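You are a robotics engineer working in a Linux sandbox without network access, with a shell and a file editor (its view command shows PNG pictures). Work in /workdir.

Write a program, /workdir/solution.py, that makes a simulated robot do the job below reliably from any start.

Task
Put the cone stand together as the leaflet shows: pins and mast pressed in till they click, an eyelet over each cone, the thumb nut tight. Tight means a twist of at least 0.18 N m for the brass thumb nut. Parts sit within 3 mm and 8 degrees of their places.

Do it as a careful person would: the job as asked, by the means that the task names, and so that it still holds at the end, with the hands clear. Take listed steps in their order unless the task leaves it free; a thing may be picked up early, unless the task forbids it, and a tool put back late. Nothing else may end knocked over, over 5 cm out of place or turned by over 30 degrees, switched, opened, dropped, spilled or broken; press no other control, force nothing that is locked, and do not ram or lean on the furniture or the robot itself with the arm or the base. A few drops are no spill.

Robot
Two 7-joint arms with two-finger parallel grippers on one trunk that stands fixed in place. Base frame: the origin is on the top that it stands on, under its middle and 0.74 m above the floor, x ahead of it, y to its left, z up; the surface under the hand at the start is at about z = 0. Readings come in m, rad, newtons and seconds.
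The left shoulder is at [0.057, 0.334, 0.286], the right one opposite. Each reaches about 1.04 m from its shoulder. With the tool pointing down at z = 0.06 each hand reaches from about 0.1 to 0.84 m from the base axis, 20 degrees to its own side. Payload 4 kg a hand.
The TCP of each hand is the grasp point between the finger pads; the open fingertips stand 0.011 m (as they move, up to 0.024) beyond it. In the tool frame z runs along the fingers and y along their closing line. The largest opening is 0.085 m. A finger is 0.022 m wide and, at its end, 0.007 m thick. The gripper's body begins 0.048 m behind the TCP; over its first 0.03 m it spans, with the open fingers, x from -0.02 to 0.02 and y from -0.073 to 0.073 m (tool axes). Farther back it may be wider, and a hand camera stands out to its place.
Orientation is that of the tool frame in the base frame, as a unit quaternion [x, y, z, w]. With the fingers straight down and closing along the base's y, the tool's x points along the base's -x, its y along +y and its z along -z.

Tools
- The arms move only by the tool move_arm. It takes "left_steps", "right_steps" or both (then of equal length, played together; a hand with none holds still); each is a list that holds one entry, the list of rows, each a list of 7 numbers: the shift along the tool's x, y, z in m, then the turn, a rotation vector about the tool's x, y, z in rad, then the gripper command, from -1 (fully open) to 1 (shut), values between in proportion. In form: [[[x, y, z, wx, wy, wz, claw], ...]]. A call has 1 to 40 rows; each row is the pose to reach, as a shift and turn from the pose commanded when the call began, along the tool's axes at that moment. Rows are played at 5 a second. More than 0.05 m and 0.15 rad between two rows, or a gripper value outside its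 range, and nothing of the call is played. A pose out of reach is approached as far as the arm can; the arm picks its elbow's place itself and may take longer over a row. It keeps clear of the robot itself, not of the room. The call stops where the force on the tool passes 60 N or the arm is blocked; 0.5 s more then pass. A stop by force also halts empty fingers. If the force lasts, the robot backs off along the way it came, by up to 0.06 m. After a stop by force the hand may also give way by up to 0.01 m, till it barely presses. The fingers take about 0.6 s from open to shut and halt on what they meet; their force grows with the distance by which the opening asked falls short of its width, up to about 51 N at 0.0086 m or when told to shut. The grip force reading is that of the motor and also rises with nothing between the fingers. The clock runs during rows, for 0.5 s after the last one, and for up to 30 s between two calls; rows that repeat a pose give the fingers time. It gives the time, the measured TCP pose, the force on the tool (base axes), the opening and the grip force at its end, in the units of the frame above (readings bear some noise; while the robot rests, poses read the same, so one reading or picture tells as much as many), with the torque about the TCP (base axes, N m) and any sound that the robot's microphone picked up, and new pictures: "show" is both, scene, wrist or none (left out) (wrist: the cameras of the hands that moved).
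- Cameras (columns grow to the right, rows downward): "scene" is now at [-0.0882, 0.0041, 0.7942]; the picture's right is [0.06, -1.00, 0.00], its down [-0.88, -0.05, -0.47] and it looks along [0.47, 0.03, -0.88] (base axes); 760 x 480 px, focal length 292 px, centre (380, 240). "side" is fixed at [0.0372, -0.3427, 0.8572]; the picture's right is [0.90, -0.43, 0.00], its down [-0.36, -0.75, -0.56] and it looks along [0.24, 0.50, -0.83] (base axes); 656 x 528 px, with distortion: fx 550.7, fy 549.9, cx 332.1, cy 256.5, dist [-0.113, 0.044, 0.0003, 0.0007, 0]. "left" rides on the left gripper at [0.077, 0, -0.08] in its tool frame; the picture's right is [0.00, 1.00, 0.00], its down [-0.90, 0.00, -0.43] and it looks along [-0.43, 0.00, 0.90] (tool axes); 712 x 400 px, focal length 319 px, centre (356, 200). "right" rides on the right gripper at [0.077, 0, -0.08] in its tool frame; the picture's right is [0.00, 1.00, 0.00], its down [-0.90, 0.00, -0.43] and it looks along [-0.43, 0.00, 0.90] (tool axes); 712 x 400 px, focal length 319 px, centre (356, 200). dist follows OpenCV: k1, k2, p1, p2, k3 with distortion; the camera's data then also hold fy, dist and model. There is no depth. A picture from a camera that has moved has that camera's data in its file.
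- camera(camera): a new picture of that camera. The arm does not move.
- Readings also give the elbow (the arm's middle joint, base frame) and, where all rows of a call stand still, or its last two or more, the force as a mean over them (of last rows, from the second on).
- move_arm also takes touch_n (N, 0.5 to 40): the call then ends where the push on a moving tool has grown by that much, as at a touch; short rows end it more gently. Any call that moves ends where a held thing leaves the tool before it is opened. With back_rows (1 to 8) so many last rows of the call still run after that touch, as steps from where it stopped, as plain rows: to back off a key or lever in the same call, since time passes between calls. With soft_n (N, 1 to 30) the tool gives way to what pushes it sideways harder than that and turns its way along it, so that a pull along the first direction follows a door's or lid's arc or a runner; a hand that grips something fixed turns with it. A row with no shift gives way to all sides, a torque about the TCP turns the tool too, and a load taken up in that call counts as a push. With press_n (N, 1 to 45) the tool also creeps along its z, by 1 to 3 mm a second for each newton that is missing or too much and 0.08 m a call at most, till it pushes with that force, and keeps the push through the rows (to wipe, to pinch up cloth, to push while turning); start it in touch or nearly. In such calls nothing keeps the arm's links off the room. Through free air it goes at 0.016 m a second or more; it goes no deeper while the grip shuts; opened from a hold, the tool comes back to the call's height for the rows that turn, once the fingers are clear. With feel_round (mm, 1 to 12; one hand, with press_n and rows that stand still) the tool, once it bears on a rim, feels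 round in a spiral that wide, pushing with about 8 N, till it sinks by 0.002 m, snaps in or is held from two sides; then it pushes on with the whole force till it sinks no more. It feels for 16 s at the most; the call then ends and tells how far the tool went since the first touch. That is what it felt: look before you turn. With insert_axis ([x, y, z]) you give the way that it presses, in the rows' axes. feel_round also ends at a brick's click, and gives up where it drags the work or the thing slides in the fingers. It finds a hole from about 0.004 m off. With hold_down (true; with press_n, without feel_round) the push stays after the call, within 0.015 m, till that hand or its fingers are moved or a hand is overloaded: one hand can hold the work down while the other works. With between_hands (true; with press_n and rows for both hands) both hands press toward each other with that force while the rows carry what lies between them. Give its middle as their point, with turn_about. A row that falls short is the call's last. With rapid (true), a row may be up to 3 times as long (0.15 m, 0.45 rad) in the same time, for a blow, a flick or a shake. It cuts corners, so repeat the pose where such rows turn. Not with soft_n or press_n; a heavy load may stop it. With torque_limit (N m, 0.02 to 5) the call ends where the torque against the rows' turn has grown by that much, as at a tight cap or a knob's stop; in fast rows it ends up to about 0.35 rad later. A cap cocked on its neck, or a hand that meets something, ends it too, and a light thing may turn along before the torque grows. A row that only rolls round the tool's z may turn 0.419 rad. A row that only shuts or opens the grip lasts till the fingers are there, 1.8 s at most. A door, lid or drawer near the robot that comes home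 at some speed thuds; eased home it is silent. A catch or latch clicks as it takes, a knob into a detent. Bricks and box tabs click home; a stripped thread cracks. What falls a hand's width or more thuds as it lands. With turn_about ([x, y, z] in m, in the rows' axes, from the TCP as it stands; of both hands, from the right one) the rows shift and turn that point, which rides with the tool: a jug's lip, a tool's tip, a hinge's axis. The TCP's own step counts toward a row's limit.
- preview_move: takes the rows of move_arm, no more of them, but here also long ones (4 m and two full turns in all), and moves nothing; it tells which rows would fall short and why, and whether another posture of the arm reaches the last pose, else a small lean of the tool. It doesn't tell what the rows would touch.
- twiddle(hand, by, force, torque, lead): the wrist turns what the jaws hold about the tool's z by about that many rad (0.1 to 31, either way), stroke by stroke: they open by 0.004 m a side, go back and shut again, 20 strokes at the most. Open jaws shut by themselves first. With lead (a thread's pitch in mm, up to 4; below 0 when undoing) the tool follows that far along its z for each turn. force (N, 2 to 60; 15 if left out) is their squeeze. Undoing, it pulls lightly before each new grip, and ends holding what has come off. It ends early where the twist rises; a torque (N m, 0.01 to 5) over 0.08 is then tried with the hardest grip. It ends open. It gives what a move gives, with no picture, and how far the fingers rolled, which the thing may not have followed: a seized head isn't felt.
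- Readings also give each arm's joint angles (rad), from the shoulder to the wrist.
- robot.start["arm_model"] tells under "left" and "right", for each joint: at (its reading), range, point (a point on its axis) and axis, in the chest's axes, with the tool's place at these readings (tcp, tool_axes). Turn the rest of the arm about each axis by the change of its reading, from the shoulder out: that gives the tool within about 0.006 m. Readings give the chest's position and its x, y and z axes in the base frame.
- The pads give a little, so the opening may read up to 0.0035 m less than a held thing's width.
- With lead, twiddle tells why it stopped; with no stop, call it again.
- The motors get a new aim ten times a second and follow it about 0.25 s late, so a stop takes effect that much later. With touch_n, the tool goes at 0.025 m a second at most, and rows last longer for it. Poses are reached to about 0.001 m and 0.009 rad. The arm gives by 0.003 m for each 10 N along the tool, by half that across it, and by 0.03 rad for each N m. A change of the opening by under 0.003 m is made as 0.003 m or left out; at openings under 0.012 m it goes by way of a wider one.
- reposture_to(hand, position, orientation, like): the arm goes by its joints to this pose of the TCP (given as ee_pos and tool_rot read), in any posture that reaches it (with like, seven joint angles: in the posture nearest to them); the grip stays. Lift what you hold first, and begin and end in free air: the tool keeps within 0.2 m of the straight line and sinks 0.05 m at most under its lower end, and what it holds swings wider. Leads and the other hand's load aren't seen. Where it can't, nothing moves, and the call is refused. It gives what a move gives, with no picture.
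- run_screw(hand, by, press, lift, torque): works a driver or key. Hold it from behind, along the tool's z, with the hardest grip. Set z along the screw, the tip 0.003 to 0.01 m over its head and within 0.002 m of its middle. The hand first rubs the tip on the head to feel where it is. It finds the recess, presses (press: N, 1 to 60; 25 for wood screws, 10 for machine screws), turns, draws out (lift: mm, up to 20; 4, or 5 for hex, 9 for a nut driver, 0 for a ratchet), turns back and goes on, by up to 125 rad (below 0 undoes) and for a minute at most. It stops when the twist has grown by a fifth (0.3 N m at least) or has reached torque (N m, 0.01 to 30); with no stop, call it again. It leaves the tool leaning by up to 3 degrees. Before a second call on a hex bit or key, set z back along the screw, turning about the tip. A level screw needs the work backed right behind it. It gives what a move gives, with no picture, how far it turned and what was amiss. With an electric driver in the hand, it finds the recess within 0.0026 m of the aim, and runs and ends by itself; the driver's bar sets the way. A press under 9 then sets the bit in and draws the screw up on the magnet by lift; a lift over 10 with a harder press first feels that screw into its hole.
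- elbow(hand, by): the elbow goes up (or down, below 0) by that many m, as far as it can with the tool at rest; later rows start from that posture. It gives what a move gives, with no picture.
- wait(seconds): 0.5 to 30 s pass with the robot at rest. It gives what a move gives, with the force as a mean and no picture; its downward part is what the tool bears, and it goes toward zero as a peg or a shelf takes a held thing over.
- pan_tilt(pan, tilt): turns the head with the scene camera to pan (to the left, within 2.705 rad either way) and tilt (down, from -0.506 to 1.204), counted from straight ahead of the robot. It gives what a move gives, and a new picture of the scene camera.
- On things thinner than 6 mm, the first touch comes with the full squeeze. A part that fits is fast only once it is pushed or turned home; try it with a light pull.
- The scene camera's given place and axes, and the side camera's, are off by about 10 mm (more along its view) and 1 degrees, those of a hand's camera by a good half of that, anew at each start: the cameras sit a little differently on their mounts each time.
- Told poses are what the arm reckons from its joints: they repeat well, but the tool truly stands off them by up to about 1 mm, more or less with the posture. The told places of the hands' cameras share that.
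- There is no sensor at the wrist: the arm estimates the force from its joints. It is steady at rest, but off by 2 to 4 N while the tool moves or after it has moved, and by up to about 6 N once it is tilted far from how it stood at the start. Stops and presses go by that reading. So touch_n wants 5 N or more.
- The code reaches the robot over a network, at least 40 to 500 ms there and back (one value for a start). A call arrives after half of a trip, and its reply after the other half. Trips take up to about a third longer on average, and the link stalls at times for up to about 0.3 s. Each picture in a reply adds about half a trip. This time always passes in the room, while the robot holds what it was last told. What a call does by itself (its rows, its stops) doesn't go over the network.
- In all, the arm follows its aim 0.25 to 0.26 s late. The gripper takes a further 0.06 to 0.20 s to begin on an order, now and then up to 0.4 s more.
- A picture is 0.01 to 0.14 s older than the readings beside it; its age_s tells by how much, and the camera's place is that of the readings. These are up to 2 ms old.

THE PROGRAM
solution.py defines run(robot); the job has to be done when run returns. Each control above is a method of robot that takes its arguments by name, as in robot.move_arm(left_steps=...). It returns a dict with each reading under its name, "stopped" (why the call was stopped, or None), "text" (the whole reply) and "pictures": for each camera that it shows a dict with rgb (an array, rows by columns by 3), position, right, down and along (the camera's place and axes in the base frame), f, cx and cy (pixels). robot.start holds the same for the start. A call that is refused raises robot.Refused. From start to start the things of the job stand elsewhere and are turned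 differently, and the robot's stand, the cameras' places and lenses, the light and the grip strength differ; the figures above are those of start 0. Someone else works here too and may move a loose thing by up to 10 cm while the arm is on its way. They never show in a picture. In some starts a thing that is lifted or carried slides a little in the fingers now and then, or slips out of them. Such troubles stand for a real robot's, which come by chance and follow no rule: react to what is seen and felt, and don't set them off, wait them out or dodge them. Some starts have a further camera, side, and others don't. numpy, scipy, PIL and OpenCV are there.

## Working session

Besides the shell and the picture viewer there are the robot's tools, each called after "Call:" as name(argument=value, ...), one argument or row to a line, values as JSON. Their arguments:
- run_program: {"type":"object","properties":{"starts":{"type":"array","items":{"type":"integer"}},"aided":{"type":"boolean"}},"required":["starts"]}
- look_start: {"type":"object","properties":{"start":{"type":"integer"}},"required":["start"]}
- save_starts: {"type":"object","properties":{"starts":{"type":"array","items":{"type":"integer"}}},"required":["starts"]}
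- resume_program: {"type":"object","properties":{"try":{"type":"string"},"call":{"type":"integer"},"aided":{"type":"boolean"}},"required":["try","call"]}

Start 0 reads:
time: 0.0
left_ee_pos: [0.4507, 0.3033, 0.2884]
left_tool_rot: [0.0, 1.0, 0.001, 0.0]
left_contact_force: [0.0, 0.0, 0.0]
left_moment: [0.0, 0.0, 0.0]
left_width: 0.0852
left_grasp_force: 0.1
left_joint angles: [-0.634, 0.363, -0.962, 1.642, 0.309, 1.297, 2.759]
left_elbow: [0.1721, 0.4221, 0.681]
right_ee_pos: [0.4517, -0.0858, 0.3009]
right_tool_rot: [0.001, 1.0, 0.0, -0.001]
right_contact_force: [0.0, 0.0, 0.0]
right_moment: [0.0, 0.0, 0.0]
right_width: 0.0852
right_grasp_force: 0.0
right_joint angles: [0.305, 0.407, -0.379, 1.396, 0.148, 1.368, 2.452]
right_elbow: [0.2181, -0.2861, 0.6729]
chest position: [-0.0, 0.0001, 0.286]
chest axes: [[1.0, -0.0002, 0.0], [0.0002, 1.0, 0.0], [0.0, 0.0, 1.0]]
head pan, tilt: [0.058, 1.075]
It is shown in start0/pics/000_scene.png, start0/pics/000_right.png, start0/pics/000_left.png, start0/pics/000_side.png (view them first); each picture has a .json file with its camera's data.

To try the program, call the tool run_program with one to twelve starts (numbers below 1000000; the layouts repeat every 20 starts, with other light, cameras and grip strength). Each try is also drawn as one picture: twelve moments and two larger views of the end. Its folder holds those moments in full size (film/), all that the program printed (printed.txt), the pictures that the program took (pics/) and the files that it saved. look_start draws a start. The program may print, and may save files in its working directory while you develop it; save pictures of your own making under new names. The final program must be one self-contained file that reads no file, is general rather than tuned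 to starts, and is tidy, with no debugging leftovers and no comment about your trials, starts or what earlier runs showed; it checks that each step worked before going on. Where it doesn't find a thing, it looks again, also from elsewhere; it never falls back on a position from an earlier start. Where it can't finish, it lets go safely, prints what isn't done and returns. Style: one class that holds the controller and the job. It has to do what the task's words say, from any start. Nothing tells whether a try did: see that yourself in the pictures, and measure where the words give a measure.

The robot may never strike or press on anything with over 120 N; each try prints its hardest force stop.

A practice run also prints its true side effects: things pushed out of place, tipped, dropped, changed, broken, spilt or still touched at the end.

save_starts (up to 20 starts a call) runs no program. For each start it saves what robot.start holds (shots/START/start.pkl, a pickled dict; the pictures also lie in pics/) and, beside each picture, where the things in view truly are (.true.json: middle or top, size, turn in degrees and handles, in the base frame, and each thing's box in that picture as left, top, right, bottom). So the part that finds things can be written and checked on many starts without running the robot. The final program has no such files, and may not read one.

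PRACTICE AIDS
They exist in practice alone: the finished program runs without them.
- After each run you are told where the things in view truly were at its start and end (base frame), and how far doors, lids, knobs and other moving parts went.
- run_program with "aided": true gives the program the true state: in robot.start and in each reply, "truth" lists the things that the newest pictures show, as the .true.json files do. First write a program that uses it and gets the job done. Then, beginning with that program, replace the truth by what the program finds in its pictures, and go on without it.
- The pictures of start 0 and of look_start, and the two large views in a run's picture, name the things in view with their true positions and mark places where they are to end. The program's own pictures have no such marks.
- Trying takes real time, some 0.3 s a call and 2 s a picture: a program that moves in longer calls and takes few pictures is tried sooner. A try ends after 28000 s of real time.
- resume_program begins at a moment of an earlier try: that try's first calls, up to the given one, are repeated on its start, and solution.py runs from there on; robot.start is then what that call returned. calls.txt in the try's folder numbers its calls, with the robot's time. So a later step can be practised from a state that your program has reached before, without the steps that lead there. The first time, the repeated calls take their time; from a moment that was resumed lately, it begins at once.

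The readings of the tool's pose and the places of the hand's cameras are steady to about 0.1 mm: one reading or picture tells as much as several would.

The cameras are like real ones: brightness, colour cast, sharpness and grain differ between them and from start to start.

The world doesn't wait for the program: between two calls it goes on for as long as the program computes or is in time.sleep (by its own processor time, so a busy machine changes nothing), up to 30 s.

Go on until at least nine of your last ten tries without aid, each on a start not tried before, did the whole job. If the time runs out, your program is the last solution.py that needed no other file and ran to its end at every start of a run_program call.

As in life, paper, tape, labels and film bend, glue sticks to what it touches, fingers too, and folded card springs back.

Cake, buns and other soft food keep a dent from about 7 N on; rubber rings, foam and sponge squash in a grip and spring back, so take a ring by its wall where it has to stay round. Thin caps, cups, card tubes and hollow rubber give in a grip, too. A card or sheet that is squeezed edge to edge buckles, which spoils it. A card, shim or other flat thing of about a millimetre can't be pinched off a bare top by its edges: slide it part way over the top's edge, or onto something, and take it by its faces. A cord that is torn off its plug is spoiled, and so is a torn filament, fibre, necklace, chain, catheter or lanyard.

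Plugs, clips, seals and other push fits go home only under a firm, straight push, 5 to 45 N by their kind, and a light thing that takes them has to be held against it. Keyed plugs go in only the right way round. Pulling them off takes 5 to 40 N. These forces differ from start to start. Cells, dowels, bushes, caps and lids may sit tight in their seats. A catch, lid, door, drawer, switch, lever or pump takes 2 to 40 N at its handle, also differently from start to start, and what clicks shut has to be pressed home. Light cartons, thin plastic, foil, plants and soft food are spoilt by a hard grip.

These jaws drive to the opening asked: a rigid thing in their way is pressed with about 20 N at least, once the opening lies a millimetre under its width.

```bash
cd /workdir; ls -laR . | head -50; cat start0/pics/*.json; nproc; free -g; python3 -c "import cv2, scipy, numpy; print(cv2.__version__, scipy.__version__, numpy.__version__)"
```

```text
.:
total 16
drwxr-xr-x  4 agent agent 4096 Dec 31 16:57 .
drwxr-xr-x 22 root  root  4096 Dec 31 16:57 ..
drwxr-xr-x  2 agent agent 4096 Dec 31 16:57 pics
drwxr-xr-x  3 agent agent 4096 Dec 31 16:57 start0

./pics:
total 8
drwxr-xr-x 2 agent agent 4096 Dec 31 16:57 .
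drwxr-xr-x 4 agent agent 4096 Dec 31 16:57 ..

./start0:
total 12
drwxr-xr-x 3 agent agent 4096 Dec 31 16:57 .
drwxr-xr-x 4 agent agent 4096 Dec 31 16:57 ..
drwxr-xr-x 2 agent agent 4096 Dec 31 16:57 pics

./start0/pics:
total 1920
drwxr-xr-x 2 agent agent   4096 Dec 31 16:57 .
drwxr-xr-x 3 agent agent   4096 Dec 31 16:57 ..
-rw-r--r-- 1 agent agent    196 Jan  1  1970 000_left.json
-rw-r--r-- 1 agent agent 437103 Jan  1  1970 000_left.png
-rw-r--r-- 1 agent agent    197 Jan  1  1970 000_right.json
-rw-r--r-- 1 agent agent 462124 Jan  1  1970 000_right.png
-rw-r--r-- 1 agent agent    195 Jan  1  1970 000_scene.json
-rw-r--r-- 1 agent agent 501454 Jan  1  1970 000_scene.png
-rw-r--r-- 1 agent agent    275 Jan  1  1970 000_side.json
-rw-r--r-- 1 agent agent 532904 Jan  1  1970 000_side.png
{"position": [0.3741, 0.3027, 0.369], "right": [0.0008, 1.0, -0.0002], "down": [0.9021, -0.0007, 0.4315], "along": [0.4315, -0.0005, -0.9021], "f": 319.4, "cx": 356.0, "cy": 200.0, "age_s": 0.043}{"position": [0.3749, -0.0856, 0.3822], "right": [0.0019, 1.0, -0.0006], "down": [0.9025, -0.0014, 0.4307], "along": [0.4307, -0.0014, -0.9025], "f": 319.4, "cx": 356.0, "cy": 200.0, "age_s": 0.05}{"position": [-0.0882, 0.0041, 0.7942], "right": [0.0569, -0.9984, 0.0], "down": [-0.8786, -0.0501, -0.475], "along": [0.4742, 0.027, -0.88], "f": 292.1, "cx": 380.0, "cy": 240.0, "age_s": 0.036}{"position": [0.0372, -0.3427, 0.8572], "right": [0.9026, -0.4305, 0.0], "down": [-0.3576, -0.7497, -0.5568], "along": [0.2397, 0.5025, -0.8307], "f": 550.7, "cx": 332.1, "cy": 256.5, "fy": 549.9, "dist": [-0.113, 0.044, 0.0003, 0.0007, 0], "model": "radial", "age_s": 0.063}2
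               total        used        free      shared  buff/cache   available
Mem:               3           0           3           0           0           3
Swap:              0           0           0
4.12.0 1.16.1 2.3.5
```

View /workdir/start0/pics/000_scene.png

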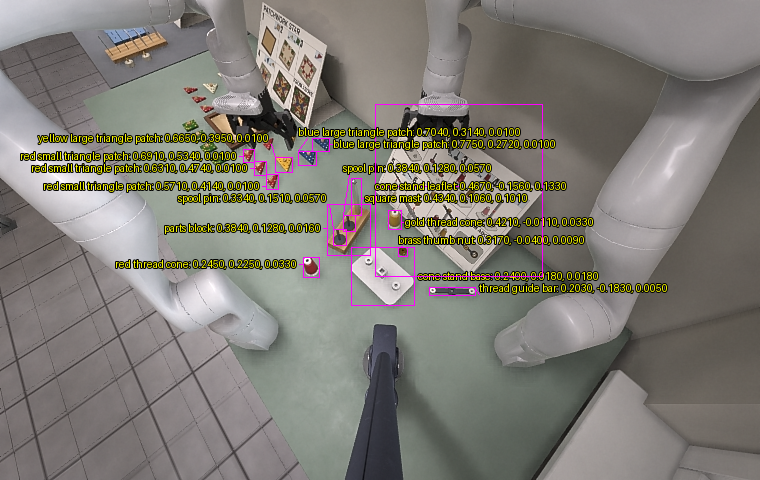

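View /workdir/start0/pics/000_right.png

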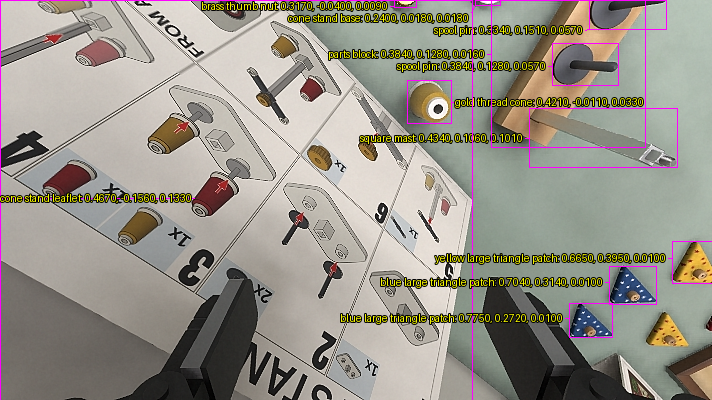

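View /workdir/start0/pics/000_left.png

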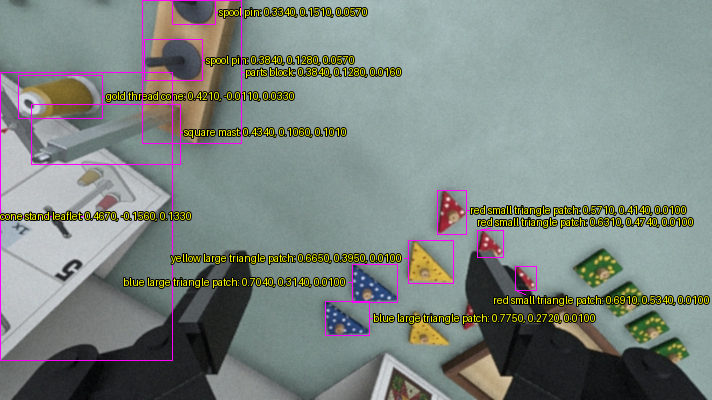

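View /workdir/start0/pics/000_side.png

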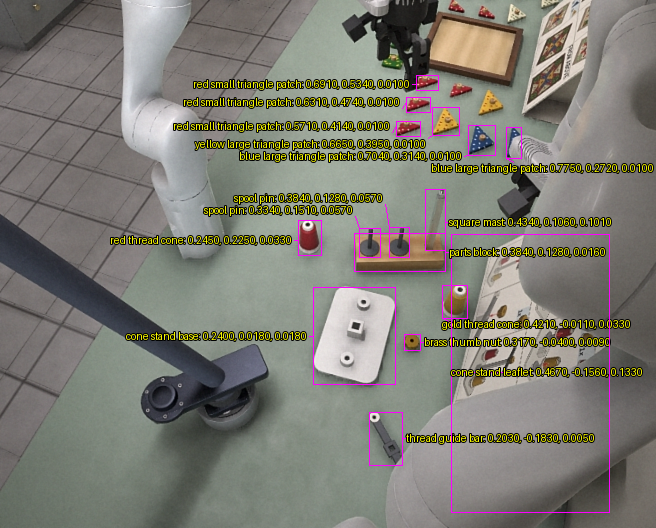

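Call:
save_starts(
  starts=[0,1,2,3,4,5,6,7,8,9,10,11,12,13,14,15,16,17,18,19],
)

```text
shots/0: start.pkl, pics/000_scene.true.json, pics/000_right.true.json, pics/000_left.true.json, pics/000_side.true.json
shots/1: start.pkl, pics/000_scene.true.json, pics/000_right.true.json, pics/000_left.true.json, pics/000_side.true.json
shots/2: start.pkl, pics/000_scene.true.json, pics/000_right.true.json, pics/000_left.true.json, pics/000_side.true.json
shots/3: start.pkl, pics/000_scene.true.json, pics/000_right.true.json, pics/000_left.true.json, pics/000_side.true.json
shots/4: start.pkl, pics/000_scene.true.json, pics/000_right.true.json, pics/000_left.true.json, pics/000_side.true.json
shots/5: start.pkl, pics/000_scene.true.json, pics/000_right.true.json, pics/000_left.true.json, pics/000_side.true.json
shots/6: start.pkl, pics/000_scene.true.json, pics/000_right.true.json, pics/000_left.true.json, pics/000_side.true.json
shots/7: start.pkl, pics/000_scene.true.json, pics/000_right.true.json, pics/000_left.true.json, pics/000_side.true.json
shots/8: start.pkl, pics/000_scene.true.json, pics/000_right.true.json, pics/000_left.true.json, pics/000_side.true.json
shots/9: start.pkl, pics/000_scene.true.json, pics/000_right.true.json, pics/000_left.true.json, pics/000_side.true.json
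shots/10: start.pkl, pics/000_scene.true.json, pics/000_right.true.json, pics/000_left.true.json, pics/000_side.true.json
shots/11: start.pkl, pics/000_scene.true.json, pics/000_right.true.json, pics/000_left.true.json, pics/000_side.true.json
shots/12: start.pkl, pics/000_scene.true.json, pics/000_right.true.json, pics/000_left.true.json, pics/000_side.true.json
shots/13: start.pkl, pics/000_scene.true.json, pics/000_right.true.json, pics/000_left.true.json, pics/000_side.true.json
shots/14: start.pkl, pics/000_scene.true.json, pics/000_right.true.json, pics/000_left.true.json, pics/000_side.true.json
shots/15: start.pkl, pics/000_scene.true.json, pics/000_right.true.json, pics/000_left.true.json, pics/000_side.true.json
shots/16: start.pkl, pics/000_scene.true.json, pics/000_right.true.json, pics/000_left.true.json, pics/000_side.true.json
shots/17: start.pkl, pics/000_scene.true.json, pics/000_right.true.json, pics/000_left.true.json, pics/000_side.true.json
shots/18: start.pkl, pics/000_scene.true.json, pics/000_right.true.json, pics/000_left.true.json, pics/000_side.true.json
shots/19: start.pkl, pics/000_scene.true.json, pics/000_right.true.json, pics/000_left.true.json, pics/000_side.true.json
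```

```bash
cd /workdir; ls -R shots/0; cat shots/0/pics/000_scene.true.json; echo; python3 -c "
import pickle
d=pickle.load(open('shots/0/start.pkl','rb'))
for k,v in d.items():
    if k=='pictures':
        for c,p in v.items(): print(c,{a:(b if a!='rgb' else b.shape) for a,b in p.items()})
    else: print(k,':',v)
"
```

```text
shots/0:
pics
start.pkl

shots/0/pics:
000_left.json
000_left.png
000_left.true.json
000_right.json
000_right.png
000_right.true.json
000_scene.json
000_scene.png
000_scene.true.json
000_side.json
000_side.png
000_side.true.json
{"time_s": 0.0, "things": [{"name": "cone stand base", "centre": [0.24, 0.018, 0.018], "size": [0.17, 0.11, 0.035], "yaw": -131.0, "tilt": 0, "foot_top_z": [0.0, 0.035], "box": [351, 247, 414, 305]}, {"name": "red thread cone", "centre": [0.245, 0.225, 0.033], "size": [0.042, 0.041, 0.066], "yaw": -58.0, "tilt": 0, "foot_top_z": [0.0, 0.066], "box": [303, 257, 319, 277]}, {"name": "gold thread cone", "centre": [0.421, -0.011, 0.033], "size": [0.042, 0.041, 0.066], "yaw": 49.0, "tilt": 0, "foot_top_z": [0.0, 0.066], "box": [388, 210, 401, 229]}, {"name": "thread guide bar", "centre": [0.203, -0.183, 0.005], "size": [0.126, 0.02, 0.009], "yaw": -88.0, "tilt": 0, "foot_top_z": [0.0, 0.009], "box": [429, 287, 475, 295]}, {"name": "spool pin", "centre": [0.334, 0.151, 0.057], "size": [0.038, 0.038, 0.071], "yaw": 66.0, "tilt": 0, "foot_top_z": [0.021, 0.092], "box": [333, 229, 346, 245]}, {"name": "spool pin", "centre": [0.384, 0.128, 0.057], "size": [0.038, 0.038, 0.071], "yaw": 66.0, "tilt": 0, "foot_top_z": [0.021, 0.092], "box": [343, 215, 355, 231]}, {"name": "square mast", "centre": [0.434, 0.106, 0.101], "size": [0.012, 0.012, 0.186], "yaw": -114.0, "tilt": 0, "foot_top_z": [0.008, 0.194], "box": [351, 178, 361, 215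]}, {"name": "brass thumb nut", "centre": [0.317, -0.04, 0.009], "size": [0.025, 0.025, 0.017], "yaw": -104.0, "tilt": 0, "foot_top_z": [0.0, 0.017], "box": [398, 247, 407, 256]}, {"name": "cone stand leaflet", "centre": [0.467, -0.156, 0.133], "size": [0.42, 0.193, 0.265], "yaw": -135.0, "tilt": 0, "foot_top_z": [0.0, 0.265], "box": [375, 104, 542, 276]}, {"name": "red small triangle patch", "centre": [0.571, 0.414, 0.01], "size": [0.046, 0.046, 0.019], "yaw": -135.0, "tilt": 0, "foot_top_z": [0.0, 0.019], "box": [266, 174, 278, 189]}, {"name": "parts block", "centre": [0.384, 0.128, 0.016], "size": [0.16, 0.06, 0.032], "yaw": -24.0, "tilt": 0, "foot_top_z": [0.0, 0.032], "box": [327, 204, 370, 255]}, {"name": "yellow large triangle patch", "centre": [0.665, 0.395, 0.01], "size": [0.092, 0.048, 0.019], "yaw": -138.0, "tilt": 0, "foot_top_z": [0.0, 0.019], "box": [275, 157, 292, 172]}, {"name": "blue large triangle patch", "centre": [0.704, 0.314, 0.01], "size": [0.092, 0.048, 0.019], "yaw": -133.0, "tilt": 0, "foot_top_z": [0.0, 0.019], "box": [298, 151, 316, 165]}, {"name": "red small triangle patch", "centre": [0.631, 0.474, 0.01], "size": [0.046, 0.046, 0.019], "yaw": -135.0, "tilt": 0, "foot_top_z": [0.0, 0.019], "box": [254, 161, 266, 175]}, {"name": "blue large triangle patch", "centre": [0.775, 0.272, 0.01], "size": [0.092, 0.048, 0.019], "yaw": -133.0, "tilt": 0, "foot_top_z": [0.0, 0.019], "box": [312, 138, 329, 151]}, {"name": "red small triangle patch", "centre": [0.691, 0.534, 0.01], "size": [0.046, 0.046, 0.019], "yaw": -135.0, "tilt": 0, "foot_top_z": [0.0, 0.019], "box": [243, 149, 254, 162]}]}
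stopped : None
text : time: 0.0
left_ee_pos: [0.4507, 0.3033, 0.2884]
left_tool_rot: [0.0, 1.0, 0.001, 0.0]
left_contact_force: [0.0, 0.0, 0.0]
left_moment: [0.0, 0.0, 0.0]
left_width: 0.0852
left_grasp_force: 0.1
left_joint angles: [-0.634, 0.363, -0.962, 1.642, 0.309, 1.297, 2.759]
left_elbow: [0.1721, 0.4221, 0.681]
right_ee_pos: [0.4517, -0.0858, 0.3009]
right_tool_rot: [0.001, 1.0, 0.0, -0.001]
right_contact_force: [0.0, 0.0, 0.0]
right_moment: [0.0, 0.0, 0.0]
right_width: 0.0852
right_grasp_force: 0.0
right_joint angles: [0.305, 0.407, -0.379, 1.396, 0.148, 1.368, 2.452]
right_elbow: [0.2181, -0.2861, 0.6729]
chest position: [-0.0, 0.0001, 0.286]
chest axes: [[1.0, -0.0002, 0.0], [0.0002, 1.0, 0.0], [0.0, 0.0, 1.0]]
head pan, tilt: [0.058, 1.075]
time : 0.0
left_ee_pos : [0.4507, 0.3033, 0.2884]
left_tool_rot : [0.0, 1.0, 0.001, 0.0]
left_contact_force : [0.0, 0.0, 0.0]
left_moment : [0.0, 0.0, 0.0]
left_width : 0.0852
left_grasp_force : 0.1
left_joint angles : [-0.634, 0.363, -0.962, 1.642, 0.309, 1.297, 2.759]
left_elbow : [0.1721, 0.4221, 0.681]
right_ee_pos : [0.4517, -0.0858, 0.3009]
right_tool_rot : [0.001, 1.0, 0.0, -0.001]
right_contact_force : [0.0, 0.0, 0.0]
right_moment : [0.0, 0.0, 0.0]
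right_width : 0.0852
right_grasp_force : 0.0
right_joint angles : [0.305, 0.407, -0.379, 1.396, 0.148, 1.368, 2.452]
right_elbow : [0.2181, -0.2861, 0.6729]
chest position : [-0.0, 0.0001, 0.286]
chest axes : [[1.0, -0.0002, 0.0], [0.0002, 1.0, 0.0], [0.0, 0.0, 1.0]]
head pan, tilt : [0.058, 1.075]
scene {'position': array([-0.0882,  0.0041,  0.7942]), 'right': array([ 0.0569, -0.9984,  0.    ]), 'down': array([-0.8786, -0.0501, -0.475 ]), 'along': array([ 0.4742,  0.027 , -0.88  ]), 'f': 292.1, 'cx': 380.0, 'cy': 240.0, 'age_s': 0.036, 'rgb': (480, 760, 3)}
right {'position': array([ 0.3749, -0.0856,  0.3822]), 'right': array([ 1.9e-03,  1.0e+00, -6.0e-04]), 'down': array([ 0.9025, -0.0014,  0.4307]), 'along': array([ 0.4307, -0.0014, -0.9025]), 'f': 319.4, 'cx': 356.0, 'cy': 200.0, 'age_s': 0.05, 'rgb': (400, 712, 3)}
left {'position': array([0.3741, 0.3027, 0.369 ]), 'right': array([ 8.e-04,  1.e+00, -2.e-04]), 'down': array([ 9.021e-01, -7.000e-04,  4.315e-01]), 'along': array([ 4.315e-01, -5.000e-04, -9.021e-01]), 'f': 319.4, 'cx': 356.0, 'cy': 200.0, 'age_s': 0.043, 'rgb': (400, 712, 3)}
side {'position': array([ 0.0372, -0.3427,  0.8572]), 'right': array([ 0.9026, -0.4305,  0.    ]), 'down': array([-0.3576, -0.7497, -0.5568]), 'along': array([ 0.2397,  0.5025, -0.8307]), 'f': 550.7, 'cx': 332.1, 'cy': 256.5, 'fy': 549.9, 'dist': array([-0.113 ,  0.044 ,  0.0003,  0.0007,  0.    ]), 'model': 'radial', 'age_s': 0.063, 'rgb': (528, 656, 3)}
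arm_model : {'left': {'at': [-0.63355, 0.36303, -0.96115, 1.64288, 0.30805, 1.29748, 2.76024], 'range': [[-3.05433, 3.05433], [-2.19911, 2.19911], [-3.05433, 3.05433], [0.03491, 2.53073], [-3.05433, 3.05433], [-2.04204, 2.04204], [-3.05433, 3.05433]], 'point': [[0.06, 0.33, -0.1283], [0.0568, 0.3343, 0.0], [0.1133, 0.3837, 0.1967], [0.1717, 0.4221, 0.3952], [0.3562, 0.3416, 0.3408], [0.4508, 0.3035, 0.3122], [0.4507, 0.3035, 0.1447]], 'axis': [[0.0, 0.0, -1.0], [-0.592, 0.806, 0.0], [0.2862, 0.2102, 0.9348], [0.2788, 0.9151, -0.2911], [0.8937, -0.3582, -0.2702], [0.3723, 0.9281, 0.0009], [0.0002, 0.0009, -1.0]], 'slides': [False, False, False, False, False, False, False], 'tcp': [0.4508, 0.3036, 0.0027], 'tool_axes': [[-1.0, 0.0001, -0.0002], [0.0001, 1.0, 0.0009], [0.0002, 0.0009, -1.0]]}, 'right': {'at': [0.30596, 0.40596, -0.37926, 1.39696, 0.14888, 1.36747, 2.45289], 'range': [[-3.05433, 3.05433], [-2.19911, 2.19911], [-3.05433, 3.05433], [0.03491, 2.53073], [-3.05433, 3.05433], [-2.04204, 2.04204], [-3.05433, 3.05433]], 'point': [[0.06, -0.33, -0.1283], [0.0616, -0.3351, 0.0], [0.1428, -0.3162, 0.1933], [0.2182, -0.2861, 0.3875], [0.372, -0.1516, 0.3463], [0.4521, -0.0856, 0.3248], [0.4518, -0.0854, 0.1574]], 'axis': [[0.0, 0.0, 1.0], [-0.3013, 0.9535, 0.0], [-0.3766, -0.119, -0.9187], [-0.6042, 0.7833, 0.1462], [-0.7568, -0.6215, 0.2024], [-0.6345, 0.7729, 0.0009], [0.001, -0.0004, 1.0]], 'slides': [False, False, False, False, False, False, False], 'tcp': [0.4517, -0.0854, 0.0153], 'tool_axes': [[-1.0, 0.0014, 0.001], [0.0014, 1.0, 0.0004], [-0.001, 0.0004, -1.0]]}}
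```

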